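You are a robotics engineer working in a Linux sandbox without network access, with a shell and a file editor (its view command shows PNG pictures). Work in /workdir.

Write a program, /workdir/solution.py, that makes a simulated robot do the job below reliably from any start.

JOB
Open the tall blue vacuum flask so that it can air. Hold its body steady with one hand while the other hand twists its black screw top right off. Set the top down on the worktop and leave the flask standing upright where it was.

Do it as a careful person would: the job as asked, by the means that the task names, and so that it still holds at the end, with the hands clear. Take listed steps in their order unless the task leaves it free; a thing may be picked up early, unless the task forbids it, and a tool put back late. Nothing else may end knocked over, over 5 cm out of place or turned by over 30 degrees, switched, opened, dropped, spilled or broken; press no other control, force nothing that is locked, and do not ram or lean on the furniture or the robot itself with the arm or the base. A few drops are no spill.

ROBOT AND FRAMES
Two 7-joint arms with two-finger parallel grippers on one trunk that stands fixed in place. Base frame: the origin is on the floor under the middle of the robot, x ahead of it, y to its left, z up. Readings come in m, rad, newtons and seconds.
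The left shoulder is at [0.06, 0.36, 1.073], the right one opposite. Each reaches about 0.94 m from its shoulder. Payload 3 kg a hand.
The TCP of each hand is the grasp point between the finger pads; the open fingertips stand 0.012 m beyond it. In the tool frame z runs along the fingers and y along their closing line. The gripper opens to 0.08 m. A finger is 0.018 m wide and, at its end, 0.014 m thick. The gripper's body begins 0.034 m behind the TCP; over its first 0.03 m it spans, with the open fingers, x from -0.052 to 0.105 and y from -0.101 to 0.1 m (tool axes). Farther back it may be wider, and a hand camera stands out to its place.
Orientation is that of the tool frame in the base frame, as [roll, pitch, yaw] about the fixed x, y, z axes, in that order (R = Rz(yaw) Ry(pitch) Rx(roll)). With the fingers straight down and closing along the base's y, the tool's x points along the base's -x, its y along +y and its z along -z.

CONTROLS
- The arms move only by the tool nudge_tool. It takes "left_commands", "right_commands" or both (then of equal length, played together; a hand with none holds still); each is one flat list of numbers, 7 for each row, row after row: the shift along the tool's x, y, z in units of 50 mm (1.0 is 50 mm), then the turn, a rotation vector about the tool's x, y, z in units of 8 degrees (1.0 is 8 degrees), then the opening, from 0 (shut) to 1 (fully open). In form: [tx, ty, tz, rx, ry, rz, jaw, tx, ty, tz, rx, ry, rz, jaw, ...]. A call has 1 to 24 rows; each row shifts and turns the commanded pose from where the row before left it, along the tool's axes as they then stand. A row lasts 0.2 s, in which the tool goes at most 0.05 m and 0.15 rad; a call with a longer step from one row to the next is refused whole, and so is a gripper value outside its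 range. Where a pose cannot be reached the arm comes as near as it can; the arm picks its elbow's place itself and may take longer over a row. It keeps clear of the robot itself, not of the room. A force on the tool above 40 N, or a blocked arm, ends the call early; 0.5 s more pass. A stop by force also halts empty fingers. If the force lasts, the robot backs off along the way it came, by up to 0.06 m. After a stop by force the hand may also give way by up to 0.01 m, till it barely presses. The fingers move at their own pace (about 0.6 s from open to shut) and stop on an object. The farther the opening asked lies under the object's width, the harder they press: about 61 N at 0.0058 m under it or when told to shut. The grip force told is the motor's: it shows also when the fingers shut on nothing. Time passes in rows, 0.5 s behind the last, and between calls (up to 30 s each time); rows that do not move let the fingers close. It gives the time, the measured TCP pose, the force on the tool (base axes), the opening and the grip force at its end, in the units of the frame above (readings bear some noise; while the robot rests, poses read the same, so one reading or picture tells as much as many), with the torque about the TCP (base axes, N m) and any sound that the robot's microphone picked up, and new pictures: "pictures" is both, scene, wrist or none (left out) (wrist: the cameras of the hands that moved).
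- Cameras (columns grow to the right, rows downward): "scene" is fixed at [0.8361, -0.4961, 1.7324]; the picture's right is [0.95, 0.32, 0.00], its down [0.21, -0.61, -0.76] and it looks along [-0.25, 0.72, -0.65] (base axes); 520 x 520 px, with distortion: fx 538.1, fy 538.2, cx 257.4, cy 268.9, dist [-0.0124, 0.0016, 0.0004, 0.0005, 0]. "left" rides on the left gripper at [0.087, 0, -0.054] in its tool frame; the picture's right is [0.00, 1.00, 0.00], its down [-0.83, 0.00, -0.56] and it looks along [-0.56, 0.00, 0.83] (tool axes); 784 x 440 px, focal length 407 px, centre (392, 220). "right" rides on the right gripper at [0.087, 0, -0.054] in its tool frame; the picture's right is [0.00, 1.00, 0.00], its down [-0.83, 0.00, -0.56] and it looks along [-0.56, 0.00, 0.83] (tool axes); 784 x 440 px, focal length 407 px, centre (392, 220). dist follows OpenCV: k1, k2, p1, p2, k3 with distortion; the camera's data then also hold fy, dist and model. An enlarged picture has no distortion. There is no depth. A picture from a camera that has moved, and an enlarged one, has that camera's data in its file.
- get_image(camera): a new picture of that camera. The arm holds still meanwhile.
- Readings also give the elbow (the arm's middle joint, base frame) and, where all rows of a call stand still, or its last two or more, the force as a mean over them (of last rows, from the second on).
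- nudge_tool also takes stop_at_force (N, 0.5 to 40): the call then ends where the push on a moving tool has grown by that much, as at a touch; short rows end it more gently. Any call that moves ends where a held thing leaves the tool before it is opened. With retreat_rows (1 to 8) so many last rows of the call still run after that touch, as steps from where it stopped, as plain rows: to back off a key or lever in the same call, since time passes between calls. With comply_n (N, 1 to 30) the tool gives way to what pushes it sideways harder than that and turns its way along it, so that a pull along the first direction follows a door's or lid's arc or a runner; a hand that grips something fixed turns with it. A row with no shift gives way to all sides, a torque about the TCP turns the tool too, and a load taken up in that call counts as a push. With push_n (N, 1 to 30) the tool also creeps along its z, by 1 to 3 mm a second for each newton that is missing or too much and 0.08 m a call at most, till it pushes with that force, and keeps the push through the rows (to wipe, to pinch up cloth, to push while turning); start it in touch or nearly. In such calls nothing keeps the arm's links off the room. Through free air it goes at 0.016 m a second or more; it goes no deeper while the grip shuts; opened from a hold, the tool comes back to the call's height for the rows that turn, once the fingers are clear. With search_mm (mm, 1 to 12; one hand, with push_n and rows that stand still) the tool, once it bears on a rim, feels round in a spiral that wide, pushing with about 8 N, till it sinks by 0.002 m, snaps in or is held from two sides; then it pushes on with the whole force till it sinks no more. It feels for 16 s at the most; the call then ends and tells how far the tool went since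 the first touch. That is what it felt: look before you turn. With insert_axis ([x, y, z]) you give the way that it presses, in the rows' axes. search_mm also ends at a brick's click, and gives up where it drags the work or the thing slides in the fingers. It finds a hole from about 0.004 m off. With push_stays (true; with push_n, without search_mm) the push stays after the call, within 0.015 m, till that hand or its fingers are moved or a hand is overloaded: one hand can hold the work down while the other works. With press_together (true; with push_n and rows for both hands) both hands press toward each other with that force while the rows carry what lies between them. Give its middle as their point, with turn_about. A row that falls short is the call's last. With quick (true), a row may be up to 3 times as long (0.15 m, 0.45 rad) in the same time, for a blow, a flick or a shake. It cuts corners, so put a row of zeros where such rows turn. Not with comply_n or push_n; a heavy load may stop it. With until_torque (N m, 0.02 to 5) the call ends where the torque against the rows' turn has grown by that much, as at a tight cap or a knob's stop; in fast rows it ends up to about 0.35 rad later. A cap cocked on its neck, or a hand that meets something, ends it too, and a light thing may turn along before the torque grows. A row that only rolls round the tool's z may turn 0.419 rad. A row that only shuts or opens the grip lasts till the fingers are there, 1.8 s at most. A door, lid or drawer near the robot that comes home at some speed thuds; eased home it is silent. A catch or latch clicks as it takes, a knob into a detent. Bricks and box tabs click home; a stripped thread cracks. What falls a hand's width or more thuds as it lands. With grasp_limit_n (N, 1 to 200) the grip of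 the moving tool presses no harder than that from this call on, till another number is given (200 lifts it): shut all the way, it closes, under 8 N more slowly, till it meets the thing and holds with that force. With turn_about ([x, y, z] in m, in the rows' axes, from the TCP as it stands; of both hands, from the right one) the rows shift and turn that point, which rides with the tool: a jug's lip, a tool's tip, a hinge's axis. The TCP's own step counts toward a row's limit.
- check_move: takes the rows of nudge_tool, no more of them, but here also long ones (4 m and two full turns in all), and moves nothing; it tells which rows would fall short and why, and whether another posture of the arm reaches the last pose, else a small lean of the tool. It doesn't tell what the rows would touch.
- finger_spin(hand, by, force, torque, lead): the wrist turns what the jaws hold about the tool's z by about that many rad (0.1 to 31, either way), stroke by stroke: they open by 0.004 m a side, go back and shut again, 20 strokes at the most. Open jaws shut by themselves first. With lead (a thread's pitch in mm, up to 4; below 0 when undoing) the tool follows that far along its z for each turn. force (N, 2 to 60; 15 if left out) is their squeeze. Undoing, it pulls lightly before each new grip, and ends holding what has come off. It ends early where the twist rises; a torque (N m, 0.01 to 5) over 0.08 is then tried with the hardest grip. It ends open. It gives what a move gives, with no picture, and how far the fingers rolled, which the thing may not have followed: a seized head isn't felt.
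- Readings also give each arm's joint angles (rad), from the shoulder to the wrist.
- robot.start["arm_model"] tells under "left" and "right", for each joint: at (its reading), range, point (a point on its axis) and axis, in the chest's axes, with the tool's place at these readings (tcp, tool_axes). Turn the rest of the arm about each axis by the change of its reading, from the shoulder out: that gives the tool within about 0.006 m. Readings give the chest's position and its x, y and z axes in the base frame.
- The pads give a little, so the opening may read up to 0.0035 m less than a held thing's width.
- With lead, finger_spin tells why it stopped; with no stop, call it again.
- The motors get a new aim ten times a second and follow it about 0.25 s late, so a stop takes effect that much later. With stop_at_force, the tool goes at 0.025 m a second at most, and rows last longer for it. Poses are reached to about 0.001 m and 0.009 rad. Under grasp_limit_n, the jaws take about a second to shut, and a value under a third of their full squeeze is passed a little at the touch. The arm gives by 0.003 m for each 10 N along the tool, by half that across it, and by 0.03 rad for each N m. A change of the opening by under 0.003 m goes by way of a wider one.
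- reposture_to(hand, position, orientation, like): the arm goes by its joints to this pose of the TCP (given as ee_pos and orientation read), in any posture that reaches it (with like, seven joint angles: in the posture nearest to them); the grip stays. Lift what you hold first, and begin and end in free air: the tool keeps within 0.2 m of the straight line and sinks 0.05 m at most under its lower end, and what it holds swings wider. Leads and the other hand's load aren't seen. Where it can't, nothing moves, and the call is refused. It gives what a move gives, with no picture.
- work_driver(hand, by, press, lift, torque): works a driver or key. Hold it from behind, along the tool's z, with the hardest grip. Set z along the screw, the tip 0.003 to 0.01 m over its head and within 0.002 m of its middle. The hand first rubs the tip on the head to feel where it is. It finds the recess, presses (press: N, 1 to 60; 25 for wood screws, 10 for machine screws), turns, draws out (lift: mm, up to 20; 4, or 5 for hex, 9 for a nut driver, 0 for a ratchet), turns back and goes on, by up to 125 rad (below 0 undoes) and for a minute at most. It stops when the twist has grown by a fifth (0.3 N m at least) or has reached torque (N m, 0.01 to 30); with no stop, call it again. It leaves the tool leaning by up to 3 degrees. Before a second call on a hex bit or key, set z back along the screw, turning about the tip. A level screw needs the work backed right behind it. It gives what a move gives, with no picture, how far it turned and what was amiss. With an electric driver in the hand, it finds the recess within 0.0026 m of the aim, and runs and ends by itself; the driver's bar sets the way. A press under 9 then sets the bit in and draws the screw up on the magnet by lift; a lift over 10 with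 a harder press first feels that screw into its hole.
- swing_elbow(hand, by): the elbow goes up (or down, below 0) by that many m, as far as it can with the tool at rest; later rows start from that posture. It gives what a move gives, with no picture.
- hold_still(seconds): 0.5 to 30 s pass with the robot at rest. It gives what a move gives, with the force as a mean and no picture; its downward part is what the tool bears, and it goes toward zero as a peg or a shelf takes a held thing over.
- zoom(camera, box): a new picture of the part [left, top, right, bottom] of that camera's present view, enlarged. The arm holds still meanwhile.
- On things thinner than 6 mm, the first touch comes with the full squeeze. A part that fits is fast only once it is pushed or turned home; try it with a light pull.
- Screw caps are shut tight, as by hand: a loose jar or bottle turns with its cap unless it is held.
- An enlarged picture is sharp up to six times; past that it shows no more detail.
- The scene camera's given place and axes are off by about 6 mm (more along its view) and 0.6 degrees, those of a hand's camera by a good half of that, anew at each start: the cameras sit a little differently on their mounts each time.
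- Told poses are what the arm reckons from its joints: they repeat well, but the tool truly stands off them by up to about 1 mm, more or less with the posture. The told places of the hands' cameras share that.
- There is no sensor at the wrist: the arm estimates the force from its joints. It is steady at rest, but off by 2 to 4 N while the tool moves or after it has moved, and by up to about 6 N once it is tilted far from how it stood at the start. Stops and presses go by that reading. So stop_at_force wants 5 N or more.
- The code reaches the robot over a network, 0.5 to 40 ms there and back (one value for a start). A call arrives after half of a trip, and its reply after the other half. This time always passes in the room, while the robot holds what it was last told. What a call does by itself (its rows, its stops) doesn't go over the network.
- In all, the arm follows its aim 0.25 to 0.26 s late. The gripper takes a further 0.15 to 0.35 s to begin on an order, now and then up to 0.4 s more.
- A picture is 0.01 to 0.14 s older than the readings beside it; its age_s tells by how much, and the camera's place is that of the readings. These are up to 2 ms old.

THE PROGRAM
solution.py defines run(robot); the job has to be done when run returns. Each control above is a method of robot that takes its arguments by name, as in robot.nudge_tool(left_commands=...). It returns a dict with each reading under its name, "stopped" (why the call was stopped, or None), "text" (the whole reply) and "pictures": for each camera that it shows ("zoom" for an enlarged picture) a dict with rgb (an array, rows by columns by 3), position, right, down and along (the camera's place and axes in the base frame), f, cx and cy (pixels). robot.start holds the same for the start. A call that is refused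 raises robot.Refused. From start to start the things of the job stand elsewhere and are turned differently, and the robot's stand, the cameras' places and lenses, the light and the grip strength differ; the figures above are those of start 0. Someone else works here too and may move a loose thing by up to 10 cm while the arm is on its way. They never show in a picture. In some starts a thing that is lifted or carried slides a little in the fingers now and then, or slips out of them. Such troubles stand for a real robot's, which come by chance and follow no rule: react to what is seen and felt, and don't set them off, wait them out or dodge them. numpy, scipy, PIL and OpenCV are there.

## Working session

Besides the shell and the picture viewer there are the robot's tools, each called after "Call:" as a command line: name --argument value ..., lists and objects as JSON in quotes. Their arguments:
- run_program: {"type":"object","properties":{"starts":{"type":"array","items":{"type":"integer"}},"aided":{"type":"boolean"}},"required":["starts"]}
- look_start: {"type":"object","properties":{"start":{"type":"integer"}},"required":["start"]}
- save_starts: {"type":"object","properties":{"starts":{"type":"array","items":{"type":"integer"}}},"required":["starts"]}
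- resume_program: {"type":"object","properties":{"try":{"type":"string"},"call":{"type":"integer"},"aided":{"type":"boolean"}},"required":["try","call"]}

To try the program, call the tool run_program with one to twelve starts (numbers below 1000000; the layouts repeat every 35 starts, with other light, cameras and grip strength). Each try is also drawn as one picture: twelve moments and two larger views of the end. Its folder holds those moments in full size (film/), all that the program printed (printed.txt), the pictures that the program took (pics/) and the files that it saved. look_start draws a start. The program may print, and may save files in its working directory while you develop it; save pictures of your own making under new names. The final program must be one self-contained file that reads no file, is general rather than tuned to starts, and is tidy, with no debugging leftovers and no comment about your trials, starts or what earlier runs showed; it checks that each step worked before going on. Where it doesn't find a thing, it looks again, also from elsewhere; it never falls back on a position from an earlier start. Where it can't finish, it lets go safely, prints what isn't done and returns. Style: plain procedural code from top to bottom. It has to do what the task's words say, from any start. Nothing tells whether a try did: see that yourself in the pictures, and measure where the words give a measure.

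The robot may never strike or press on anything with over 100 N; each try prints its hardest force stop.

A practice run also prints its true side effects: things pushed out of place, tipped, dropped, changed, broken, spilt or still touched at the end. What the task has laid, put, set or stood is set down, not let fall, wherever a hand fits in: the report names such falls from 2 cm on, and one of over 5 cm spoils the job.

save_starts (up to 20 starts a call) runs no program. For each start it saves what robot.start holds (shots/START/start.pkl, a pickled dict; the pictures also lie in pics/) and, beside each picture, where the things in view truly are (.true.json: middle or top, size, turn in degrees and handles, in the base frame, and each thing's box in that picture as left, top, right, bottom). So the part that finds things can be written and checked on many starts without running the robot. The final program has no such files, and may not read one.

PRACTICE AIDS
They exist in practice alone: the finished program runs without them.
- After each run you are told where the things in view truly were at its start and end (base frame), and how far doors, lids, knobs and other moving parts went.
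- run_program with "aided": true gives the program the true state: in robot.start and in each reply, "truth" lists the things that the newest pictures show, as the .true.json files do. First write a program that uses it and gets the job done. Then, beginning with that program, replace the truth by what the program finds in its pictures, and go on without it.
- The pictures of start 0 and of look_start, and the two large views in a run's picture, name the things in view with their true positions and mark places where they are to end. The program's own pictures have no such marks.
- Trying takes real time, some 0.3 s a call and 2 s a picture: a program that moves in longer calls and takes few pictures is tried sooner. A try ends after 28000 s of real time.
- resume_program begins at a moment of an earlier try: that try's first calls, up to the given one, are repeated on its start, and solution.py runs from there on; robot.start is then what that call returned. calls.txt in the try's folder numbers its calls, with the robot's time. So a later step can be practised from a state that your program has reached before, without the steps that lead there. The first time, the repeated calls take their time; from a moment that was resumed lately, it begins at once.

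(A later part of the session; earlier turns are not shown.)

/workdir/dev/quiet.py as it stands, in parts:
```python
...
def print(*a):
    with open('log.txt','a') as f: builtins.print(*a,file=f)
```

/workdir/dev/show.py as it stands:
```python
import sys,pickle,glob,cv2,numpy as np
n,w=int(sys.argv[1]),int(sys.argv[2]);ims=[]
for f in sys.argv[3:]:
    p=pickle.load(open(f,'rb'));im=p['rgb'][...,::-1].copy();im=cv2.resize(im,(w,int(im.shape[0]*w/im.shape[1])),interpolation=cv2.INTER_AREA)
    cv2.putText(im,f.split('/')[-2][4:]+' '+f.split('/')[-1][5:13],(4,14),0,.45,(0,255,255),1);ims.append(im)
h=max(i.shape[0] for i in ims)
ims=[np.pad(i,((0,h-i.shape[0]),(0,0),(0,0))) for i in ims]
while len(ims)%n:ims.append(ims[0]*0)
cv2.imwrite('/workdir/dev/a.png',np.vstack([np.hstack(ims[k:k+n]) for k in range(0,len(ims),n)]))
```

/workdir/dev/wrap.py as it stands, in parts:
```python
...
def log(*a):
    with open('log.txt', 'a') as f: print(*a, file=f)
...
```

```bash
cd /workdir && sed -n 520,1010p dev/main.py
```

```text
    level = seen & (match > 0.5)
    if not level.any():
        return grid, np.zeros(seen.shape)
    red, green, blue = views[0]
    warm, tint, light = (plane - np.median(plane[level])
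                         for plane in (red - blue, green - (red + blue) / 2, green))
    grey = np.clip(128 + 80 * light, 0, 255).astype(np.uint8)
    detail = (grey - cv2.medianBlur(grey, 21).astype(float)) / 80
    bare = (level & (np.abs(blur(warm, 2.5)) < 0.15) & (np.abs(blur(tint, 2.5)) < 0.06)
            & (np.abs(blur(detail, 0.8)) < 0.3))
    return grid, distance_transform_edt(np.pad(bare, 1))[1:-1, 1:-1] * step


# ---------------------------------------------------------------- grips

def body_grip(bot, hand, foot):
    """A level grip on the body, coming from the hand's own side, with the palm just clear."""
    distance, bearing = from_shoulder(bot, hand, foot)
    axes = tool_axes(bearing - SIDE[hand] * np.interp(distance, [0.75, 0.92], [35, 22]), 2)
    return foot + HOLD_HEIGHT * UP - 0.003 * axes[:, 2], axes


def plan_strokes(bot, hand, foot):
    """The steepest pitch that the reach allows, and the headings of a stroke (degrees)."""
    distance, bearing = from_shoulder(bot, hand, foot)
    inward = np.interp(distance, [0.87, 0.93], [42, 28])
    first, last = sorted([bearing - SIDE[hand] * 16, bearing + SIDE[hand] * inward])
    return SimpleNamespace(first=first, last=last, middle=(first + last) / 2,
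                           pitch=np.interp(distance, [0.66, 0.8, 0.88, 0.92], [72, 56, 37, 27]))


def top_grip(rim, heading, pitch):
    """A slanted grip on the upright top, as deep as its edge lets the palm come."""
    short, slant = np.interp(pitch, [27, 65], [0.0055, 0.0]), np.radians(pitch)
    depth = (PALM - (TOP_RADIUS - short) * abs(np.cos(slant))) / np.sin(slant)
    return (rim + (TOP_HEIGHT - depth) * UP - short * tool_axes(heading, 0)[:, 2],
            tool_axes(heading, pitch))


def swing(rim, first, last, pitch, rise=0.0, back=0.0):
    """Poses that carry the grip round the top's axis while it rises."""
    parts = np.linspace(0, 1, int(abs(last - first) / 5) + 2)
    return [backed(top_grip(rim, first + part * (last - first), pitch), back, part * rise)
            for part in parts]


def way_down(start, down):
    """Poses that take a held top to just above its place: level at first, then sinking."""
    way = down[0] - start[0]
    level = way * [1, 1, 0] * 0.08 / max(0.08, np.hypot(*way[:2]))
    return [(start[0] + level, down[1]), backed(down, 0, max(0.05, -way[2] - 0.07)),
            backed(down, 0, 0.04)]


def can_set_down(bot, hand, joints, start, down, obstacles):
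    """Whether the arm can take the top down from a pose, and draw back, without touching."""
    way = [start, *way_down(start, down), down, backed(down, 0.11, 0.02)]
    return keeps_clear(down, obstacles) and rehearse(bot, hand, joints, way, obstacles) is not None


def survey_pose(hand, foot, heading, number):
    """One of a few poses from which a hand sees the worktop on its side of the flask."""
    ahead, beside = [(-0.1, 0.15), (-0.14, 0.23), (-0.08, 0.28), (-0.05, 0.2)][number]
    return foot + [ahead, SIDE[hand] * beside, 0.38], tool_axes(heading, 45)


def is_lying(turn):
    return abs(turn[2, 2]) < 0.5


def fallen_grips(turn):
    """Grips in a fallen top's own frame, each with the turn in which it then puts the top down.

    Those round its side stand it up. Those on its ends can only lay it where there is more room.
    """
    middle, lying = np.zeros(3), turned(0, 90)
    rests = [turned(heading, over) for heading in range(0, 360, 15) for over in (0, 180)]
    grips = [(placed((middle, rest.T), top_grip(-TOP_HEIGHT / 2 * UP, 0, pitch)), rest)
             for pitch in (60, 45, 75, 28, 118) for rest in rests]
    grips.sort(key=lambda option: round(abs((turn @ option[0][1])[2, 1]), 2))
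    if is_lying(turn):
        grips += [(placed((middle, lying.T), (0.027 * UP, tool_axes(heading, pitch))), lying)
                  for pitch in (75, 90, 60, 105, 45, 120, 30) for heading in (90, -90)]
    return grips


def plan_pick(bot, hand, top, spots, foot):
    """A way to take the fallen top to a spot that stays in reach and off the flask, or None."""
    gaps = [np.linalg.norm((np.linspace(top[0], spot) - foot)[:, :2], axis=1) for spot in spots]
    spots = [spot for spot, gap in zip(spots, gaps) if gap.min() > min(0.11, gap[0] - 0.002)]
    flask = flask_balls(foot)
    for grip, rest in fallen_grips(top[1]):
        pick = placed(top, grip)
        if not keeps_clear(pick, flask):
            continue
        height, headings = ((TOP_RADIUS, (0, 180, 25, 205, -25, 155)) if is_lying(rest)
                            else (TOP_HEIGHT / 2, range(0, 360, 30)))
        puts = [(spot + height * UP, turned(heading) @ rest)
                for spot in spots for heading in headings]
        puts.sort(key=lambda put: -round(np.trace(put[1].T @ top[1]), 2))
        near = backed(pick, 0.09)
        above = near[0] + [0.3, 0.3, 0.9] * (bot.parked[hand][0][0] - near[0]), near[1]
        way_in, raised = [above, near, pick], backed(pick, 0, 0.05)
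        for roll in (-2.4, -0.8, 0.8, 2.0):
            ready = rehearse(bot, hand, TWIST_POSTURE[:6] + [roll], way_in[::-1], flask)
            lifted = ready and rehearse(bot, hand, ready, way_in + [raised], flask)
            for put in puts if lifted else []:
                if can_set_down(bot, hand, lifted, raised, placed(put, grip), flask):
                    return SimpleNamespace(grip=grip, above=above, joints=ready, put=put)
    return None


# ---------------------------------------------------------------- steps of the job

def spread_arms(bot):
    """Park each hand in front of its own shoulder, where it has room to turn over."""
    for hand in SIDE:
        here, axes = bot.aim[hand]
        go(bot, hand, [(np.array([0.45, 0.4 * SIDE[hand], max(here[2], WORKTOP + 0.42)]), axes)])
        bot.parked[hand] = bot.aim[hand], bot.now[hand + "_joint angles"]


def lower_to_touch(bot, hand, lowest):
    """Sink until the held thing bears and a second push confirms it; returns whether it does."""
    while holds(bot, hand):
        here = bot.aim[hand]
        if not move(bot, hand, [at_height(here, lowest)], 0.0025, stop_at_force=6):
            break
        if bot.aim[hand][0][2] > here[0][2] - 0.004:
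            return True
    return False


def let_go(bot, hand):
    """Lower what hangs in the hand until it rests, and open the fingers."""
    if bot.aim[hand][1][2, 2] < -0.2:
        lower_to_touch(bot, hand, WORKTOP)
    set_jaw(bot, hand, OPEN)


def withdraw(bot, hand):
    """Let go, draw back and up, and park."""
    if np.allclose(bot.aim[hand][0], bot.parked[hand][0][0]):
        return
    let_go(bot, hand)
    here = bot.aim[hand]
    if here[0][2] < WORKTOP + 0.37:
        move(bot, hand, [backed(here, 0.035)], 0.01)
        away = backed(here, 0.06 + 0.12 * np.hypot(*here[1][:2, 2]) ** 2)
        away = at_height(away, max(away[0][2], WORKTOP + 0.4))
        move(bot, hand, [backed(here, 0.05, 0.06), away], 0.02)
    try:
        reposture(bot, hand, *bot.parked[hand])
    except (Unfinished, bot.robot.Refused) as why:
        print(f"The {hand} hand stays above the worktop:", why)


def take_up_places(bot, job):
    """Give each hand its part and bring both near the flask, looking at it."""
    twister = min(SIDE, key=lambda hand: from_shoulder(bot, hand, job.foot)[0])
    if twister != job.twister:
        for hand in (job.twister, job.holder):
            withdraw(bot, hand)
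    job.twister, job.holder = twister, OTHER[twister]
    body = body_grip(bot, job.holder, job.foot)
    stand_ready(bot, job.holder, body, backed(body, 0.22, 0.11), HOLD_POSTURE)
    stand_over_worktop(bot, twister, job.foot)


def stand_over_worktop(bot, hand, foot):
    """Bring the hand above its side of the flask, in a posture fit for twisting."""
    plan = plan_strokes(bot, hand, foot)
    top = top_grip(foot + TOP_SEAT * UP, plan.middle, plan.pitch)
    stand_ready(bot, hand, top, survey_pose(hand, foot, plan.middle, 0), TWIST_POSTURE)


def close_in_on_body(bot, hand, foot):
    """Step up to the flask, looking at each step, and grip it; returns its place or None."""
    for back, step in ((0.16, 0.03), (0.12, 0.02), (0.085, 0.02), (0.055, 0.015), (0.014, 0.01)):
        grip = body_grip(bot, hand, foot)
        lined_up = [backed(grip, 0.05)] if back < 0.05 else []
        go(bot, hand, lined_up + [backed(grip, back)], step, 0.0012 if back < 0.06 else 0.004)
        found = fit_body(look(bot, hand), foot)
        if found is None or np.linalg.norm(found - foot) > 0.002 + 0.16 * back:
            break
        foot = found
    else:
        go(bot, hand, [body_grip(bot, hand, foot)], 0.005, 0.0012)
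        set_jaw(bot, hand, SHUT)
        if holds(bot, hand):
            return foot
        set_jaw(bot, hand, OPEN)
    go(bot, hand, [backed(grip, 0.16), backed(grip, 0.22, 0.1)], 0.02)
    return None


def hold_flask(bot, job):
    """Find the flask and grip its body; begin again if it has been moved meanwhile."""
    job.foot = find_flask(bot, ["left", "right", "scene"])
    spread_arms(bot)
    for _ in range(4):
        take_up_places(bot, job)
        picture = look(bot, job.holder, calibrate=True)
        foot = search_flask(picture)
        if foot is not None and np.linalg.norm(foot - job.foot) < 0.04:
            foot = close_in_on_body(bot, job.holder, foot)
            if foot is not None:
                job.foot, job.rim = foot, foot + TOP_SEAT * UP
                job.plan = plan_strokes(bot, job.twister, foot)
                return
        job.foot = find_flask(bot, [job.holder, "scene", job.twister])
    raise Unfinished("the flask's body could not be gripped")


def choose_spots(bot, hand, foot):
    """Bare places for the top on the hand's side: first those near the flask, off the edge."""
    plan = plan_strokes(bot, hand, foot)
    start = top_grip(foot + CARRY_HEIGHT * UP, plan.middle, plan.pitch)
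    holder = hand_balls(body_grip(bot, OTHER[hand], foot)) + [0, 0, 0, 0.02]
    obstacles = np.vstack([flask_balls(foot), holder])
    pictures, spots = [], []
    while len(pictures) < 4 and not spots:
        go(bot, hand, [survey_pose(hand, foot, plan.middle, len(pictures))])
        pictures.append(look(bot, hand, calibrate=True))
        if len(pictures) < 2:
            continue
        grid, room = worktop_room(pictures[-2:])
        ahead, beside = grid[..., 0] - foot[0], SIDE[hand] * (grid[..., 1] - foot[1])
        bare = (room > 0.06) & (beside > 0.14) & (beside < 0.33) & (np.abs(ahead) < 0.15)
        merit = 0.6 * np.minimum(room, 0.12) - np.hypot(ahead - 0.02, beside)
        while bare.any() and len(spots) < 7:
            spot = grid[bare][merit[bare].argmax()]
            fit = can_set_down(bot, hand, bot.now[hand + "_joint angles"], start,
                               top_grip(spot, plan.middle, plan.pitch), obstacles)
            spots += [spot] if fit else []
            bare &= np.linalg.norm(grid - spot, axis=-1) > (0.07 if fit else 0.015)
    return spots


def see_top_on_neck(bot, job):
    """Measure the top's place anew; returns whether it sits on the flask's neck."""
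    rim = fit_top(look(bot, job.twister), [job.rim])
    if rim is None or np.linalg.norm(rim - job.foot - (TOP_SEAT + 0.011) * UP) > 0.025:
        return False
    job.rim = rim
    return True


def locate_top(bot, job):
    """Look for the top on the flask from up to three sides; returns whether it is there."""
    plan = job.plan
    for heading, back in ((plan.middle, 0.1), (plan.middle + 15, 0.14), (plan.middle - 15, 0.08)):
        go(bot, job.twister, [backed(top_grip(job.rim, heading, plan.pitch), back, 0.02)])
        if see_top_on_neck(bot, job):
            return True
    return False


def trim_strokes(bot, job):
    """Shorten the stroke at either end until the arm can follow it."""
    plan = job.plan
    for end in ("first", "last"):
        for heading in np.linspace(getattr(plan, end), plan.middle, 7):
            setattr(plan, end, heading)
            beyond = heading + 0.1 * (heading - plan.middle)
            if reaches(bot, job.twister, swing(job.rim, plan.middle, beyond, plan.pitch, 0.012)):
                break
    if plan.last - plan.first < 15:
        raise Unfinished("the top is too far away to be turned")


def grip_top(bot, job, heading):
    """Swing the open hand to the start of a stroke, line it up on the top and shut it."""
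    hand, plan = job.twister, job.plan
    for back in (0.048, 0.06, 0.08, 0.048):
        guess = job.rim
        go(bot, hand, swing(guess, heading, plan.first, plan.pitch, back=back), 0.015, 0.0012)
        heading = plan.first
        if see_top_on_neck(bot, job) and np.linalg.norm(job.rim - guess) < 0.005:
            break
    else:
        raise Unfinished("the top was lost from sight")
    grip = top_grip(job.rim, plan.first, plan.pitch)
    go(bot, hand, [backed(grip, 0.043), grip], 0.01, 0.002)
    set_jaw(bot, hand, SHUT)
    if not holds(bot, hand):
        raise Unfinished("the fingers missed the top")


def has_slid(bot, job):
    """Whether the fingers have closed in on the tapering top since the pull began."""
    return abs(bot.now[job.twister + "_gripper_width"] - job.width) > 0.0012


def pull_top(bot, job, heading):
    """Pull lightly on the top and, if it follows, raise it; returns whether it has come off."""
    hand, plan = job.twister, job.plan
    seated, job.width = bot.aim[hand], bot.now[hand + "_gripper_width"]
    height, force = measured(bot, hand)[0][2], bot.now[hand + "_ft_force"][2]
    move(bot, hand, [backed(seated, 0, 0.005)] * 3, 0.002)
    if not holds(bot, job.holder):
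        raise Unfinished("the flask's body left the holding hand")
    if measured(bot, hand)[0][2] > height + 0.003 and bot.now[hand + "_ft_force"][2] > force - 6:
        rim = job.rim + 0.015 * UP
        lift = swing(rim, heading, plan.middle, plan.pitch, WORKTOP + CARRY_HEIGHT - rim[2])
        if not move(bot, hand, lift, 0.008, stop_at_force=10) or has_slid(bot, job):
            return True
    move(bot, hand, [seated], 0.005, stop_at_force=20)
    return False


def unscrew_top(bot, job):
    """Turn the top anticlockwise until it lifts off; one that has been off needs hardly a turn."""
    hand, plan = job.twister, job.plan
    heading, whole = plan.middle, plan.last - plan.first
    for stroke in ([0, 12, 12] if job.loose else []) + [whole] * int(4 * 360 / whole):
        grip_top(bot, job, heading)
        heading = plan.first + stroke
        poses = swing(job.rim, plan.first, heading, plan.pitch, stroke * RISE_PER_DEGREE)
        stop = move(bot, hand, poses + poses[-1:])
        if stop:
            raise Unfinished(stop)
        job.rim = job.rim + stroke * RISE_PER_DEGREE * UP
        if pull_top(bot, job, heading):
            job.loose = True
            return
        set_jaw(bot, hand, OPEN)
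    raise Unfinished("the top does not come off")


def hangs_clear(bot, job):
    """Whether the raised top still sits well in the fingers, its rim above the neck."""
    if has_slid(bot, job):
        return False
    guesses = [np.r_[job.rim[:2], WORKTOP + CARRY_HEIGHT - sag] for sag in np.arange(5) * 0.008]
    rim = fit_top(look(bot, job.twister), guesses)
    return rim is None or rim[2] > WORKTOP + NECK_HEIGHT + 0.005


def set_down(bot, hand, grip, puts):
    """Lower the top at the first of the places where it finds footing, let go and look at it.

    Returns whether it rests there; it does not if it has left the fingers on the way.
    """
    start = bot.aim[hand]
    for put in puts:
        down = placed(put, grip)
        touched = (not move(bot, hand, way_down(start, down))
                   and lower_to_touch(bot, hand, down[0][2] - 0.012))
        if not holds(bot, hand):
            return False
        if touched and measured(bot, hand)[0][2] < down[0][2] + 0.025:
            set_jaw(bot, hand, OPEN)
            move(bot, hand, [backed(bot.aim[hand], 0.04), backed(bot.aim[hand], 0.11, 0.02)], 0.012)
            return fit_loose_top([look(bot, hand)], put[0], [put[1]]) is not None
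        move(bot, hand, [at_height(bot.aim[hand], start[0][2]), start])
    raise Unfinished("the top found no footing on the worktop")


def open_flask(bot, job):
    """Hold the body, twist the top off and stand it on the worktop; returns whether it stands."""
    hold_flask(bot, job)
    hand, plan = job.twister, job.plan
    job.spots = {hand: choose_spots(bot, hand, job.foot)}
    if not job.spots[hand]:
        raise Unfinished("there is no bare place for the top")
    grip = top_grip(-TOP_HEIGHT / 2 * UP, plan.middle, plan.pitch)
    puts = [(spot + TOP_HEIGHT / 2 * UP, np.eye(3)) for spot in job.spots[hand]]
    for _ in range(4):
        if not locate_top(bot, job):
            job.opened = job.loose
            raise Unfinished("the top is not to be seen on the flask")
        trim_strokes(bot, job)
        unscrew_top(bot, job)
        job.opened = hangs_clear(bot, job) and set_down(bot, hand, grip, puts)
        if job.opened:
            return True
        print("The top has slipped; looking for it to take it anew.")
        let_go(bot, hand)
        move(bot, hand, [at_height(bot.aim[hand], WORKTOP + 0.36)])
    return False


def inspect_find(bot, place):
    """Look down on a place from two sides; returns how the top rests there, or None."""
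    hand = min(SIDE, key=lambda hand: from_shoulder(bot, hand, place)[0])
    level = np.clip(place[1], -0.62, 0.62)
    aside = np.copysign(0.2, 0.3 * SIDE[hand] - level)
    pictures = []
    for view in ([place[0] - 0.1, level, WORKTOP + 0.37],
                 [place[0] - 0.16, level + aside, WORKTOP + 0.37]):
        distance, bearing = from_shoulder(bot, hand, view)
        pose = view - max(0, distance - 0.8) * turned(bearing)[:, 0], tool_axes(bearing, 45)
        stand_ready(bot, hand, pose, pose, TWIST_POSTURE)
        pictures.append(look(bot, hand, zoom_on=place + TOP_RADIUS * UP))
    withdraw(bot, hand)
    lying = [turned(heading, 90) for heading in range(0, 360, 6)]
    return fit_loose_top(pictures, place, [turned(0), turned(0, 180)] + lying)


def find_fallen_top(bot):
    """Search the worktop from several places; returns the top's middle and turn."""
    grid = worktop_grid(0.005, 0.95).reshape(-1, 3)
    untried = np.minimum(*(from_shoulder(bot, hand, grid)[0] for hand in SIDE)) < 1.0
    for ahead, outward in ((0.1, -0.05), (0.16, -0.27), (0.16, 0.15), (0.0, -0.15)):
        scores = np.zeros(len(grid))
        for hand in SIDE:
            parked = bot.aim[hand]
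            move(bot, hand, [(parked[0] + [ahead, outward * SIDE[hand], 0.0], parked[1])])
            scores = np.maximum(scores, untried * search_top(look(bot, hand), grid))
            go(bot, hand, [parked])
        if scores.max() > 0.6:
            top = inspect_find(bot, grid[scores.argmax()])
            if top:
                return top
            untried &= np.linalg.norm(grid - grid[scores.argmax()], axis=1) > 0.06
    raise Unfinished("the top is nowhere to be seen within reach on the worktop")


def retrieve_top(bot, job):
    """Pick the fallen top up and put it on a bare spot; returns whether it stands there."""
    top = find_fallen_top(bot)
    for hand in (job.twister, job.holder):
        if hand not in job.spots:
            stand_over_worktop(bot, hand, job.foot)
            job.spots[hand] = choose_spots(bot, hand, job.foot)
        plan = plan_pick(bot, hand, top, job.spots[hand], job.foot)
        if plan:
            break
    else:
        raise Unfinished("the top lies where no hand can take it")
    reposture(bot, hand, plan.above, plan.joints)
    near = backed(placed(top, plan.grip), 0.09)
    go(bot, hand, [(near[0] + 0.25 * (plan.above[0] - near[0]), near[1])])
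    for back, spin in ((0.09, 5), (0.055, 2)):
        go(bot, hand, [backed(placed(top, plan.grip), back)], 0.005, stop_at_force=10)
        spins = range(-3 * spin, 4 * spin, spin) if is_lying(top[1]) else [0]
        top = fit_loose_top([look(bot, hand)], top[0], [turned(angle) @ top[1] for angle in spins])
        if top is None:
            raise Unfinished("the top was lost from sight")
    pick = placed(top, plan.grip)
    go(bot, hand, [backed(pick, 0.05), pick], 0.005, stop_at_force=8)
    set_jaw(bot, hand, SHUT)
    if not holds(bot, hand):
        raise Unfinished("the fingers missed the top")
    move(bot, hand, [backed(pick, 0, 0.05)], 0.015)
    return set_down(bot, hand, plan.grip, [plan.put]) and not is_lying(plan.put[1])


def run(robot):
    bot = SimpleNamespace(robot=robot, now=dict(robot.start), jaw=dict.fromkeys(SIDE, OPEN))
    bot.aim = {hand: measured(bot, hand) for hand in SIDE}
    bot.parked = {hand: (bot.aim[hand], bot.now[hand + "_joint angles"]) for hand in SIDE}
    bot.mount = {hand: measure_mount(robot.start["pictures"][hand]) for hand in SIDE}
    # loose: the top has come off its thread; opened: it has also left the neck.
    job = SimpleNamespace(twister="left", holder="right", loose=False, opened=False)
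    standing, setbacks = False, []
    try:
        for _ in range(8):
            try:
                standing = retrieve_top(bot, job) if job.opened else open_flask(bot, job)
            except (Unfinished, robot.Refused) as why:
                print("Setback:", why)
                setbacks.append(str(why))
            for hand in (job.twister, job.holder):
                withdraw(bot, hand)
            if standing or len(setbacks) > len(set(setbacks)) + 1:
                break
        if not standing:
            raise Unfinished("the top is not set down" if job.opened else "the flask is not open")
        if np.linalg.norm(find_flask(bot, ["left", "right", "scene"]) - job.foot) > 0.03:
            raise Unfinished("the flask does not stand where it was")
        print("Done: the flask stands open where it was, and its top stands on the worktop.")
    except (Unfinished, robot.Refused) as why:
        print("Not done:", why)
```

```bash
cd /workdir && cat dev/lg.sh; cat dev/x4.py; echo ------; wc -l runs/026_start4/printed.txt runs/026_start2/printed.txt; grep -n -i -E "setback|not done|done|slipped|stays" runs/026_start4/printed.txt runs/026_start2/printed.txt | cut -c1-260; ls runs/026_start4 runs/026_start2
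```

```text
#!/bin/bash
sed 's/q \[[^]]*\]//; s/np.float64//; s/; the commanded pose is now the measured one//; s/\/open_flask//; s/nudge //' /workdir/runs/$1/log.txt | awk -v a=$2 -v b=$3 '$1+0>=a{f=1} $1+0>b{f=0} f' | cut -c1-${4:-220}


# ======== development: let the top fall on purpose, far out, to practise the recovery
_set_down = set_down; DROPPED = []
def set_down(bot, hand, grip, puts):
    if DROPPED: return _set_down(bot, hand, grip, puts)
    DROPPED.append(1)
    rng = np.random.default_rng(int(bot.aim[hand][0][0] * 1e6))
    down = placed(puts[0], grip)
    y = rng.uniform(0.45, 0.55) if hand == 'left' else -rng.uniform(0.6, 0.82)
    p = np.r_[down[0][0] - 0.01, y, down[0][2] + 0.1]
    b = from_shoulder(bot, hand, p)[1]
    a = tool_axes(b, 35)
    move(bot, hand, way_down(bot.aim[hand], down)[:2] + [(p, a)])
    move(bot, hand, [(p, a @ Rotation.from_rotvec([0, 0, rng.uniform(-0.6, 0.6)]).as_matrix())])
    set_jaw(bot, hand, OPEN)
    move(bot, hand, [(p + 0.2 * UP, a)])
    return False
------
   8 runs/026_start4/printed.txt
   6 runs/026_start2/printed.txt
  14 total
runs/026_start4/printed.txt:1:The top has slipped; looking for it to take it anew.
runs/026_start4/printed.txt:2:Setback: the top is not to be seen on the flask
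runs/026_start4/printed.txt:3:Setback: the left hand cannot reach its place
runs/026_start4/printed.txt:4:Setback: the left hand cannot reach its place
runs/026_start4/printed.txt:5:Setback: stopped in row 2 (left hand): the force on the tool changed by as much as was asked; the commanded pose now lies on the row's line, as far along as the tool got
runs/026_start4/printed.txt:6:Setback: stopped in row 12 (left hand): the force on the tool changed by as much as was asked; the commanded pose now lies on the row's line, as far along as the tool got
runs/026_start4/printed.txt:7:Setback: stopped in row 12 (left hand): the force on the tool changed by as much as was asked; the commanded pose now lies on the row's line, as far along as the tool got
runs/026_start4/printed.txt:8:Not done: the top is not set down
runs/026_start2/printed.txt:1:The top has slipped; looking for it to take it anew.
runs/026_start2/printed.txt:2:Setback: the top is not to be seen on the flask
runs/026_start2/printed.txt:3:Setback: the top is nowhere to be seen within reach on the worktop
runs/026_start2/printed.txt:4:Setback: the top is nowhere to be seen within reach on the worktop
runs/026_start2/printed.txt:5:Setback: the top is nowhere to be seen within reach on the worktop
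runs/026_start2/printed.txt:6:Not done: the top is not set down
runs/026_start2:
calls.txt
film
film.png
log.txt
look_01_left_find_flask.pkl
look_02_left_hold_flask.pkl
look_03_left_close_in_on_body.pkl
look_04_left_close_in_on_body.pkl
look_05_left_close_in_on_body.pkl
look_06_left_close_in_on_body.pkl
look_07_left_close_in_on_body.pkl
look_08_left_find_flask.pkl
look_09_left_hold_flask.pkl
look_10_left_close_in_on_body.pkl
look_11_left_close_in_on_body.pkl
look_12_left_close_in_on_body.pkl
look_13_left_close_in_on_body.pkl
look_14_left_close_in_on_body.pkl
look_15_right_choose_spots.pkl
look_16_right_choose_spots.pkl
look_17_right_see_top_on_neck.pkl
look_18_right_see_top_on_neck.pkl
look_19_right_see_top_on_neck.pkl
look_20_right_see_top_on_neck.pkl
look_21_right_see_top_on_neck.pkl
look_22_right_see_top_on_neck.pkl
look_23_right_see_top_on_neck.pkl
look_24_right_see_top_on_neck.pkl
look_25_right_hangs_clear.pkl
look_26_right_see_top_on_neck.pkl
look_27_right_see_top_on_neck.pkl
look_28_right_see_top_on_neck.pkl
look_29_left_find_fallen_top.pkl
look_30_right_find_fallen_top.pkl
look_31_right_inspect_find.pkl
look_32_right_inspect_find.pkl
look_33_left_find_fallen_top.pkl
look_34_right_find_fallen_top.pkl
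look_35_right_inspect_find.pkl
look_36_right_inspect_find.pkl
look_37_left_find_fallen_top.pkl
look_38_right_find_fallen_top.pkl
look_39_left_find_fallen_top.pkl
look_40_right_find_fallen_top.pkl
look_41_left_inspect_find.pkl
look_42_left_inspect_find.pkl
look_43_left_find_fallen_top.pkl
look_44_right_find_fallen_top.pkl
look_45_right_inspect_find.pkl
look_46_right_inspect_find.pkl
look_47_left_find_fallen_top.pkl
look_48_right_find_fallen_top.pkl
look_49_right_inspect_find.pkl
look_50_right_inspect_find.pkl
look_51_left_find_fallen_top.pkl
look_52_right_find_fallen_top.pkl
look_53_left_find_fallen_top.pkl
look_54_right_find_fallen_top.pkl
look_55_left_inspect_find.pkl
look_56_left_inspect_find.pkl
look_57_left_find_fallen_top.pkl
look_58_right_find_fallen_top.pkl
look_59_right_inspect_find.pkl
look_60_right_inspect_find.pkl
look_61_left_find_fallen_top.pkl
look_62_right_find_fallen_top.pkl
look_63_right_inspect_find.pkl
look_64_right_inspect_find.pkl
look_65_left_find_fallen_top.pkl
look_66_right_find_fallen_top.pkl
look_67_left_find_fallen_top.pkl
look_68_right_find_fallen_top.pkl
look_69_left_inspect_find.pkl
look_70_left_inspect_find.pkl
pics
printed.txt
solution.py

runs/026_start4:
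calls.txt
film
film.png
log.txt
look_01_left_find_flask.pkl
look_02_right_hold_flask.pkl
look_03_right_close_in_on_body.pkl
look_04_right_close_in_on_body.pkl
look_05_right_close_in_on_body.pkl
look_06_right_close_in_on_body.pkl
look_07_right_close_in_on_body.pkl
look_08_left_choose_spots.pkl
look_09_left_choose_spots.pkl
look_10_left_see_top_on_neck.pkl
look_11_left_see_top_on_neck.pkl
look_12_left_see_top_on_neck.pkl
look_13_left_see_top_on_neck.pkl
look_14_left_see_top_on_neck.pkl
look_15_left_see_top_on_neck.pkl
look_16_left_see_top_on_neck.pkl
look_17_left_see_top_on_neck.pkl
look_18_left_hangs_clear.pkl
look_19_left_see_top_on_neck.pkl
look_20_left_see_top_on_neck.pkl
look_21_left_see_top_on_neck.pkl
look_22_left_find_fallen_top.pkl
look_23_right_find_fallen_top.pkl
look_24_left_inspect_find.pkl
look_25_left_inspect_find.pkl
look_26_left_retrieve_top.pkl
look_27_left_retrieve_top.pkl
look_28_left_find_fallen_top.pkl
look_29_right_find_fallen_top.pkl
look_30_left_inspect_find.pkl
look_31_left_inspect_find.pkl
look_32_left_retrieve_top.pkl
look_33_left_retrieve_top.pkl
look_34_left_find_fallen_top.pkl
look_35_right_find_fallen_top.pkl
look_36_left_inspect_find.pkl
look_37_left_inspect_find.pkl
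look_38_left_retrieve_top.pkl
look_39_left_retrieve_top.pkl
look_40_left_find_fallen_top.pkl
look_41_right_find_fallen_top.pkl
look_42_left_inspect_find.pkl
look_43_left_inspect_find.pkl
look_44_left_retrieve_top.pkl
look_45_left_retrieve_top.pkl
look_46_left_find_fallen_top.pkl
look_47_right_find_fallen_top.pkl
look_48_left_inspect_find.pkl
look_49_left_inspect_find.pkl
look_50_left_retrieve_top.pkl
look_51_left_retrieve_top.pkl
pics
printed.txt
solution.py
```

```bash
cd /workdir && grep -n "retrieve" runs/026_start4/log.txt | sed 's/q \[[^]]*\]//; s/np.float64//' | grep -v find_fallen | cut -c1-260 | head -70
```

```text
157:123 repos l reposture/retrieve_top 193.5 [0.756, 0.367, 1.3034] F [0.0, 0.1, -1.5] w 0.08 
158:124 nudge l retrieve_top 195.8 [0.8543, 0.3574, 1.0945] F [0.5, -0.1, -1.3] w 0.08 
159:125 nudge l retrieve_top 199.5 [0.8866, 0.3535, 1.0257] F [0.3, 0.9, -0.3] w 0.08 
160:126 look left retrieve_top [([0.691, 0.005, 1.026], 97.0, 0), ([0.931, 0.353, 0.933], 57.0, 180)]
162:127 nudge l retrieve_top 201.4 [0.9031, 0.3533, 0.994] F [0.8, -0.1, -0.1] w 0.08 
163:128 look left retrieve_top [([0.691, 0.005, 1.026], 97.0, 0), ([0.931, 0.353, 0.933], 57.0, 180)]
165:129 nudge l retrieve_top 204.4 [0.93, 0.353, 0.9536] F [-1.6, -0.1, 6.2] w 0.08 
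166:130 nudge l retrieve_top 205.3 [0.931, 0.3531, 0.9534] F [-0.3, -0.5, 12.2] w 0.08 
167:131 nudge l retrieve_top 206.2 [0.9303, 0.3526, 0.9532] F [-3.0, -0.2, 17.4] w 0.08 
188:150 repos l reposture/retrieve_top 240.7 [0.7561, 0.3676, 1.3034] F [0.6, 0.0, -0.5] w 0.08 
189:151 nudge l retrieve_top 242.8 [0.8543, 0.3563, 1.0958] F [0.3, 0.5, -0.1] w 0.08 
190:152 nudge l retrieve_top 246.5 [0.8864, 0.3535, 1.0252] F [-0.7, 0.6, 0.7] w 0.08 
191:153 look left retrieve_top [([0.691, 0.005, 1.026], 97.0, 0), ([0.931, 0.353, 0.933], 57.0, 180)]
193:154 nudge l retrieve_top 248.4 [0.9031, 0.3537, 0.9941] F [1.1, 0.0, -1.0] w 0.08 
194:155 look left retrieve_top [([0.691, 0.005, 1.026], 97.0, 0), ([0.931, 0.353, 0.933], 57.0, 180)]
196:156 nudge l retrieve_top 251.4 [0.9306, 0.3533, 0.9534] F [-1.4, -0.1, 7.3] w 0.08 
197:157 nudge l retrieve_top 252.4 [0.9305, 0.3528, 0.9531] F [-0.1, 0.4, 13.6] w 0.08 
198:158 nudge l retrieve_top 253.3 [0.9308, 0.3529, 0.9532] F [-0.9, -1.1, 18.4] w 0.08 
219:177 repos l reposture/retrieve_top 289.9 [0.7561, 0.368, 1.3036] F [1.2, -0.1, -0.5] w 0.08 
220:178 nudge l retrieve_top 292.1 [0.8542, 0.3571, 1.0949] F [0.4, -1.3, 0.4] w 0.08 
221:179 nudge l retrieve_top 295.8 [0.8875, 0.3537, 1.0255] F [-0.3, 0.6, 0.6] w 0.08 
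222:180 look left retrieve_top [([0.691, 0.005, 1.026], 97.0, 0), ([0.931, 0.353, 0.933], 57.0, 180)]
224:181 nudge l retrieve_top 297.8 [0.9029, 0.3535, 0.9948] F [0.0, 0.1, 0.1] w 0.08 
225:182 look left retrieve_top [([0.691, 0.005, 1.026], 97.0, 0), ([0.931, 0.353, 0.933], 57.0, 180)]
227:183 nudge l retrieve_top 300.8 [0.9309, 0.3524, 0.9534] F [-2.2, -0.2, 6.1] w 0.08 
228:184 nudge l retrieve_top 301.8 [0.9313, 0.3527, 0.9531] F [0.0, -1.3, 11.4] w 0.08 
229:185 nudge l retrieve_top 303.1 [0.9319, 0.3518, 0.9534] F [0.2, 0.3, 2.0] w 0.08  stopped in row 2 (left hand): the force on the tool changed by as much as was asked; the commanded pose now lies on the row's line, as far along as the tool got
250:204 repos l reposture/retrieve_top 340.9 [0.7563, 0.3673, 1.3032] F [-1.1, 0.0, -0.4] w 0.08 
251:205 nudge l retrieve_top 343.1 [0.8537, 0.3571, 1.0954] F [0.8, 0.2, 0.2] w 0.08 
252:206 nudge l retrieve_top 346.8 [0.8867, 0.3532, 1.0253] F [1.2, 0.3, -0.2] w 0.08 
253:207 look left retrieve_top [([0.691, 0.005, 1.026], 97.0, 0), ([0.931, 0.353, 0.933], 57.0, 180)]
255:208 nudge l retrieve_top 348.7 [0.9032, 0.3537, 0.9949] F [0.2, -0.4, -0.3] w 0.08 
256:209 look left retrieve_top [([0.691, 0.005, 1.026], 97.0, 0), ([0.931, 0.353, 0.933], 57.0, 180)]
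258:210 nudge l retrieve_top 352.1 [0.9301, 0.3529, 0.954] F [0.2, -0.8, 0.4] w 0.08  stopped in row 12 (left hand): the force on the tool changed by as much as was asked; the commanded pose now lies on the row's line, as far along as the tool got
281:231 repos l reposture/retrieve_top 392.2 [0.7561, 0.3671, 1.3034] F [0.7, 0.3, -0.2] w 0.08 
282:232 nudge l retrieve_top 394.4 [0.8537, 0.3566, 1.0948] F [0.4, -0.9, -0.5] w 0.08 
283:233 nudge l retrieve_top 398.2 [0.8871, 0.3533, 1.0253] F [1.1, 0.8, -0.3] w 0.08 
284:234 look left retrieve_top [([0.691, 0.005, 1.026], 97.0, 0), ([0.931, 0.353, 0.933], 57.0, 180)]
286:235 nudge l retrieve_top 400.1 [0.9032, 0.353, 0.9944] F [0.1, -0.9, -0.1] w 0.08 
287:236 look left retrieve_top [([0.691, 0.005, 1.026], 97.0, 0), ([0.931, 0.353, 0.933], 57.0, 180)]
289:237 nudge l retrieve_top 403.4 [0.9302, 0.3525, 0.9536] F [-0.7, -0.2, -0.2] w 0.08  stopped in row 12 (left hand): the force on the tool changed by as much as was asked; the commanded pose now lies on the row's line, as far along as the tool got
```

```bash
cd /workdir && sed 's/q \[[^]]*\]//; s/np.float64//' runs/026_start2/log.txt | cut -c1-240 | head -50; tail -5 runs/026_start2/log.txt | cut -c1-300
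```

```text
  = measure_mount (np.float32(0.40031183), array([ 0.0018, 0. , -0.006 , -0.003 ])) 
  = measure_mount (np.float32(0.42742568), array([-0.001 , -0.0008, 0.0004, -0.0015])) 
1 look left find_flask/hold_flask [([0.772, -0.048, 1.026], 34.0, 0), ([0.772, -0.048, 1.132], 34.0, 0)]
  = search_flask [ 0.775 -0.055 0.9 ] 
2 nudge l spread_arms/hold_flask 2.7 [0.4493, 0.3998, 1.366] F [0.5, -0.5, -1.5] w 0.08 
3 nudge r spread_arms/hold_flask 4.7 [0.4495, -0.3997, 1.3231] F [-0.1, 0.4, -0.8] w 0.08 
4 repos l reposture/stand_ready/take_up_places/hold_flask 8.2 [0.6616, 0.1365, 1.1025] F [-0.8, 3.3, 0.2] w 0.08 
  = plan_strokes namespace(first=(-18.911753622398916), last=np.float64(39.08824637760108), middle=np.float64(10.088246377601083), pitch=np.float64(58.599229705127264)) 
5 repos r reposture/stand_ready/stand_over_worktop/take_up_places 12.9 [0.6751, -0.2047, 1.2801] F [-1.5, -0.1, -1.4] w 0.08 
6 look left hold_flask/open_flask [([0.772, -0.048, 1.026], 34.0, 0), ([0.772, -0.048, 1.132], 34.0, 0)]
  = measure_mount (np.float32(0.4244435), array([ 0.0016, -0.0002, -0.006 , -0.009 ])) 
  = search_flask [ 0.775 -0.055 0.9 ] 
7 nudge l close_in_on_body/hold_flask 14.9 [0.6918, 0.0845, 0.9906] F [-0.7, 3.4, 0.1] w 0.08 
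8 look left close_in_on_body/hold_flask [([0.772, -0.048, 1.026], 34.0, 0), ([0.772, -0.048, 1.132], 34.0, 0)]
  = fit_outline (array([ 0.7728, -0.0503, 0.9 ]), (0.8526315789473684)) 
9 nudge l close_in_on_body/hold_flask 15.9 [0.7103, 0.0561, 0.9892] F [-0.7, 3.4, 0.3] w 0.08 
10 look left close_in_on_body/hold_flask [([0.772, -0.048, 1.026], 34.0, 0), ([0.772, -0.048, 1.132], 34.0, 0)]
  = fit_outline (array([ 0.7728, -0.0496, 0.9 ]), (0.8660714285714286)) 
11 nudge l close_in_on_body/hold_flask 16.9 [0.7283, 0.0257, 0.9888] F [-1.5, 4.6, 0.1] w 0.08 
12 look left close_in_on_body/hold_flask [([0.772, -0.048, 1.026], 34.0, 0), ([0.772, -0.048, 1.132], 34.0, 0)]
  = fit_outline (array([ 0.7726, -0.0483, 0.9 ]), (0.9044117647058824)) 
13 nudge l close_in_on_body/hold_flask 17.9 [0.7427, 0.0019, 0.9875] F [-2.1, 4.6, -0.6] w 0.08 
14 look left close_in_on_body/hold_flask [([0.772, -0.048, 1.026], 34.0, 0), ([0.772, -0.048, 1.132], 34.0, 0)]
  = fit_outline (array([ 0.7724, -0.0483, 0.9 ]), (0.8220858895705522)) 
15 nudge l close_in_on_body/hold_flask 19.5 [0.7639, -0.0333, 0.9858] F [-0.5, 6.0, 0.6] w 0.08 
16 look left close_in_on_body/hold_flask [([0.772, -0.048, 1.026], 34.0, 0), ([0.772, -0.048, 1.132], 34.0, 0)]
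  = fit_outline (array([ 0.7721, -0.048 , 0.9 ]), (0.643312101910828)) 
17 nudge l close_in_on_body/hold_flask 22.9 [0.6591, 0.1425, 1.0926] F [-0.9, 3.9, -0.8] w 0.08 
18 look left find_flask/hold_flask [([0.772, -0.048, 1.026], 34.0, 0), ([0.772, -0.048, 1.132], 34.0, 0)]
  = search_flask [ 0.775 -0.055 0.9 ] 
19 repos l reposture/stand_ready/take_up_places/hold_flask 23.9 [0.662, 0.1367, 1.1035] F [-1.1, 3.6, -0.5] w 0.08 
  = plan_strokes namespace(first=(-18.911753622398916), last=np.float64(39.08824637760108), middle=np.float64(10.088246377601083), pitch=np.float64(58.599229705127264)) 
20 repos r reposture/stand_ready/stand_over_worktop/take_up_places 24.6 [0.6752, -0.205, 1.2801] F [-1.7, -0.2, -1.2] w 0.08 
21 look left hold_flask/open_flask [([0.772, -0.048, 1.026], 34.0, 0), ([0.772, -0.048, 1.132], 34.0, 0)]
  = measure_mount (np.float32(0.43062046), array([ 0.0016, -0.0002, -0.006 , -0.009 ])) 
  = search_flask [ 0.775 -0.055 0.9 ] 
22 nudge l close_in_on_body/hold_flask 26.7 [0.6921, 0.0844, 0.9912] F [-2.0, 4.2, 0.5] w 0.08 
23 look left close_in_on_body/hold_flask [([0.772, -0.048, 1.026], 34.0, 0), ([0.772, -0.048, 1.132], 34.0, 0)]
  = fit_outline (array([ 0.7732, -0.0502, 0.9 ]), (0.8631578947368421)) 
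24 nudge l close_in_on_body/hold_flask 27.6 [0.7097, 0.0551, 0.9887] F [-1.3, 4.1, 0.0] w 0.08 
25 look left close_in_on_body/hold_flask [([0.772, -0.048, 1.026], 34.0, 0), ([0.772, -0.048, 1.132], 34.0, 0)]
  = fit_outline (array([ 0.7728, -0.049 , 0.9 ]), (0.8660714285714286)) 
26 nudge l close_in_on_body/hold_flask 28.6 [0.7285, 0.0264, 0.9882] F [-1.5, 5.3, -0.1] w 0.08 
27 look left close_in_on_body/hold_flask [([0.772, -0.048, 1.026], 34.0, 0), ([0.772, -0.048, 1.132], 34.0, 0)]
  = fit_outline (array([ 0.7724, -0.0486, 0.9 ]), (0.8814814814814815)) 
28 nudge l close_in_on_body/hold_flask 29.6 [0.7426, 0.001, 0.9866] F [-2.0, 4.6, 0.6] w 0.08 
29 look left close_in_on_body/hold_flask [([0.772, -0.048, 1.026], 34.0, 0), ([0.772, -0.048, 1.132], 34.0, 0)]
  = fit_outline (array([ 0.7725, -0.048 , 0.9 ]), (0.8282208588957055)) 
30 nudge l close_in_on_body/hold_flask 31.2 [0.7642, -0.0338, 0.9858] F [-0.7, 4.3, -0.5] w 0.08 
31 look left close_in_on_body/hold_flask [([0.772, -0.048, 1.026], 34.0, 0), ([0.772, -0.048, 1.132], 34.0, 0)]
272 nudge l set_jaw/let_go/withdraw 423.6 [0.7699, 0.4204, 1.2698] F [3.0, 1.1, -1.1] w 0.08 q [-0.09, 0.09, 0.01, 1.75, 0.0, 0.51, -3.14]
273 nudge l withdraw/inspect_find/find_fallen_top 425.1 [0.7455, 0.4187, 1.295] F [2.1, 0.9, -2.3] w 0.08 q [-0.09, 0.01, 0.01, 1.79, 0.0, 0.56, -3.14]
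274 nudge l withdraw/inspect_find/find_fallen_top 427.0 [0.6856, 0.4134, 1.3542] F [2.5, 1.3, -2.6] w 0.08 q [-0.09, -0.17, 0.0, 1.85, 0.0, 0.68, -3.14]
275 repos l reposture/withdraw/inspect_find/find_fallen_top 432.0 [0.4499, 0.4006, 1.3669] F [1.0, -0.7, -1.7] w 0.08 q [0.02, -0.4, -0.09, 1.71, -0.03, 1.83, -0.07]
  = fit_loose_top None [0.23, 0.23, 0.27]
```

```bash
cd /workdir && python3 dev/show.py 2 700 runs/026_start4/look_22*.pkl runs/026_start4/look_24*.pkl runs/026_start4/look_26*.pkl runs/026_start4/look_27*.pkl; 
python3 - <<'E'
import glob,re
rows=[]
for f in sorted(glob.glob('/workdir/runs/0[12]*_start*/log.txt')):
    L=open(f).read().split('\n')
    seq=[]
    for i,l in enumerate(L):
        if 'look' in l and 'close_in_on_body' in l:
            m=re.search(r'\]\), (?:np.float64)?\(?([0-9.]+)',L[i+1])
            seq.append(round(float(m.group(1)),2) if m else None)
    rows.append((f.split('/')[3],seq))
for r in rows:
    if r[1] and min(x for x in r[1] if x is not None)<0.78: print(r)
print(len(rows))
E
```

```text
('012_start16', [0.9, 0.93, 0.95, 0.0, 0.9, 0.94, 0.96, 0.0, 0.86, 0.92, 0.93, 0.0, 0.89, 0.92, 0.91, 0.0, 0.91, 0.95, 0.95, 0.0, 0.9, 0.92, 0.93, 0.0])
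('012_start18', [1.0, 1.0, 0.97, 0.0, 1.0, 0.99, 0.98, 0.0, 1.0, 1.0, 0.98, 0.08, 1.0, 1.0, 0.98, 0.0, 1.0, 1.0, 0.97, 0.0, 1.0, 1.0, 0.99, 0.31])
('013_start27', [1.0, 0.97, 0.99, 0.71])
('021_start0', [None, None, 0.09, 0.99, 0.98, 0.94, 0.99, 0.97, 0.92, 0.98, 0.99, 0.97, 0.98, 0.99, 0.97, 0.99, 0.97, 0.98, 0.97, 1.0, 0.97, 0.97, 0.98, 0.99])
('021_start10', [None, None, 0.05, 0.94, 0.95, 0.92, 0.84])
('021_start15', [None, None, 0.0, 0.88, 0.9, 0.92, 0.84])
('021_start22', [None, 0.53, 0.85, 0.85, 0.91, 0.87])
('021_start3', [0.0, 1.0, 0.96, 0.94, 0.73])
('021_start7', [0.0, 1.0, 1.0, 0.92, 0.87])
('021_start9', [None, 0.0, 1.0, 0.98, 0.98, 0.9])
('026_start2', [0.85, 0.87, 0.9, 0.82, 0.64, 0.86, 0.87, 0.88, 0.83, 0.66])
('026_start20', [0.89, 0.92, 0.89, 0.88, 0.64, 0.88, 0.86, 0.89, 0.87, 0.66])
('026_start5', [0.91, 0.86, 0.9, 0.92, 0.75])
60
```

View /workdir/dev/a.png

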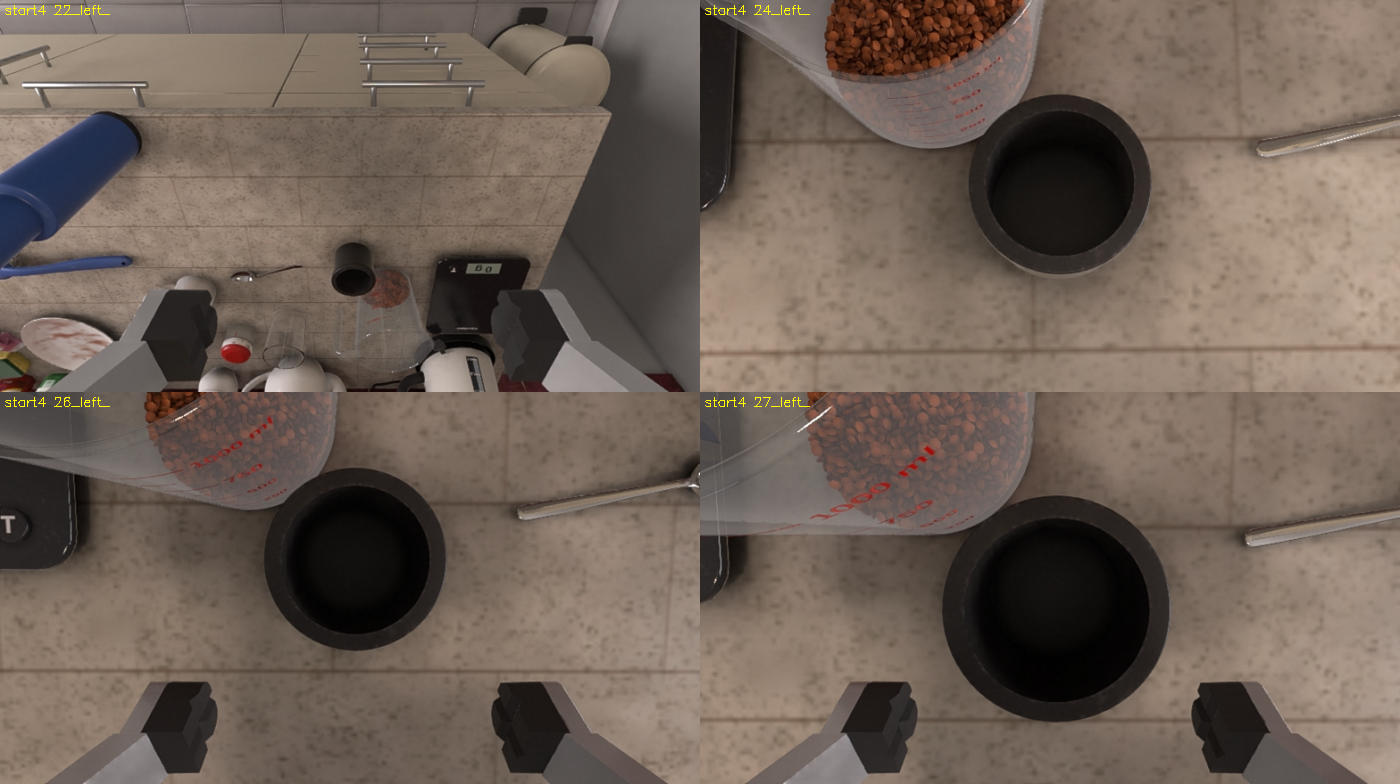

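```bash
cd /workdir && cat dev/show.py | head -30; ls runs/026_start20/look_0[5-8]*; cat > dev/t_last.py <<'E'
import sys,pickle,glob,numpy as np,cv2
sys.path.insert(0,'/workdir/dev')
import main as M
out=[]
for f,foot in (('runs/026_start2/look_07_left_close_in_on_body.pkl',None),(glob.glob('runs/026_start20/look_07*')[0],None),(glob.glob('runs/026_start5/look_07*')[0],None),(glob.glob('runs/026_start4/look_07*')[0],None)):
    d=pickle.load(open(f,'rb'))
    print(type(d), d.keys() if isinstance(d,dict) else [type(x) for x in d])
    break
E
python3 dev/t_last.py
```

```text
import sys,pickle,glob,cv2,numpy as np
n,w=int(sys.argv[1]),int(sys.argv[2]);ims=[]
for f in sys.argv[3:]:
    p=pickle.load(open(f,'rb'));im=p['rgb'][...,::-1].copy();im=cv2.resize(im,(w,int(im.shape[0]*w/im.shape[1])),interpolation=cv2.INTER_AREA)
    cv2.putText(im,f.split('/')[-2][4:]+' '+f.split('/')[-1][5:13],(4,14),0,.45,(0,255,255),1);ims.append(im)
h=max(i.shape[0] for i in ims)
ims=[np.pad(i,((0,h-i.shape[0]),(0,0),(0,0))) for i in ims]
while len(ims)%n:ims.append(ims[0]*0)
cv2.imwrite('/workdir/dev/a.png',np.vstack([np.hstack(ims[k:k+n]) for k in range(0,len(ims),n)]))
runs/026_start20/look_05_left_close_in_on_body.pkl
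runs/026_start20/look_06_left_close_in_on_body.pkl
runs/026_start20/look_07_left_close_in_on_body.pkl
runs/026_start20/look_08_left_find_flask.pkl
<class 'dict'> dict_keys(['position', 'right', 'down', 'along', 'f', 'cx', 'cy', 'age_s', 'rgb', 'fingers', 'truth', 'now'])
```

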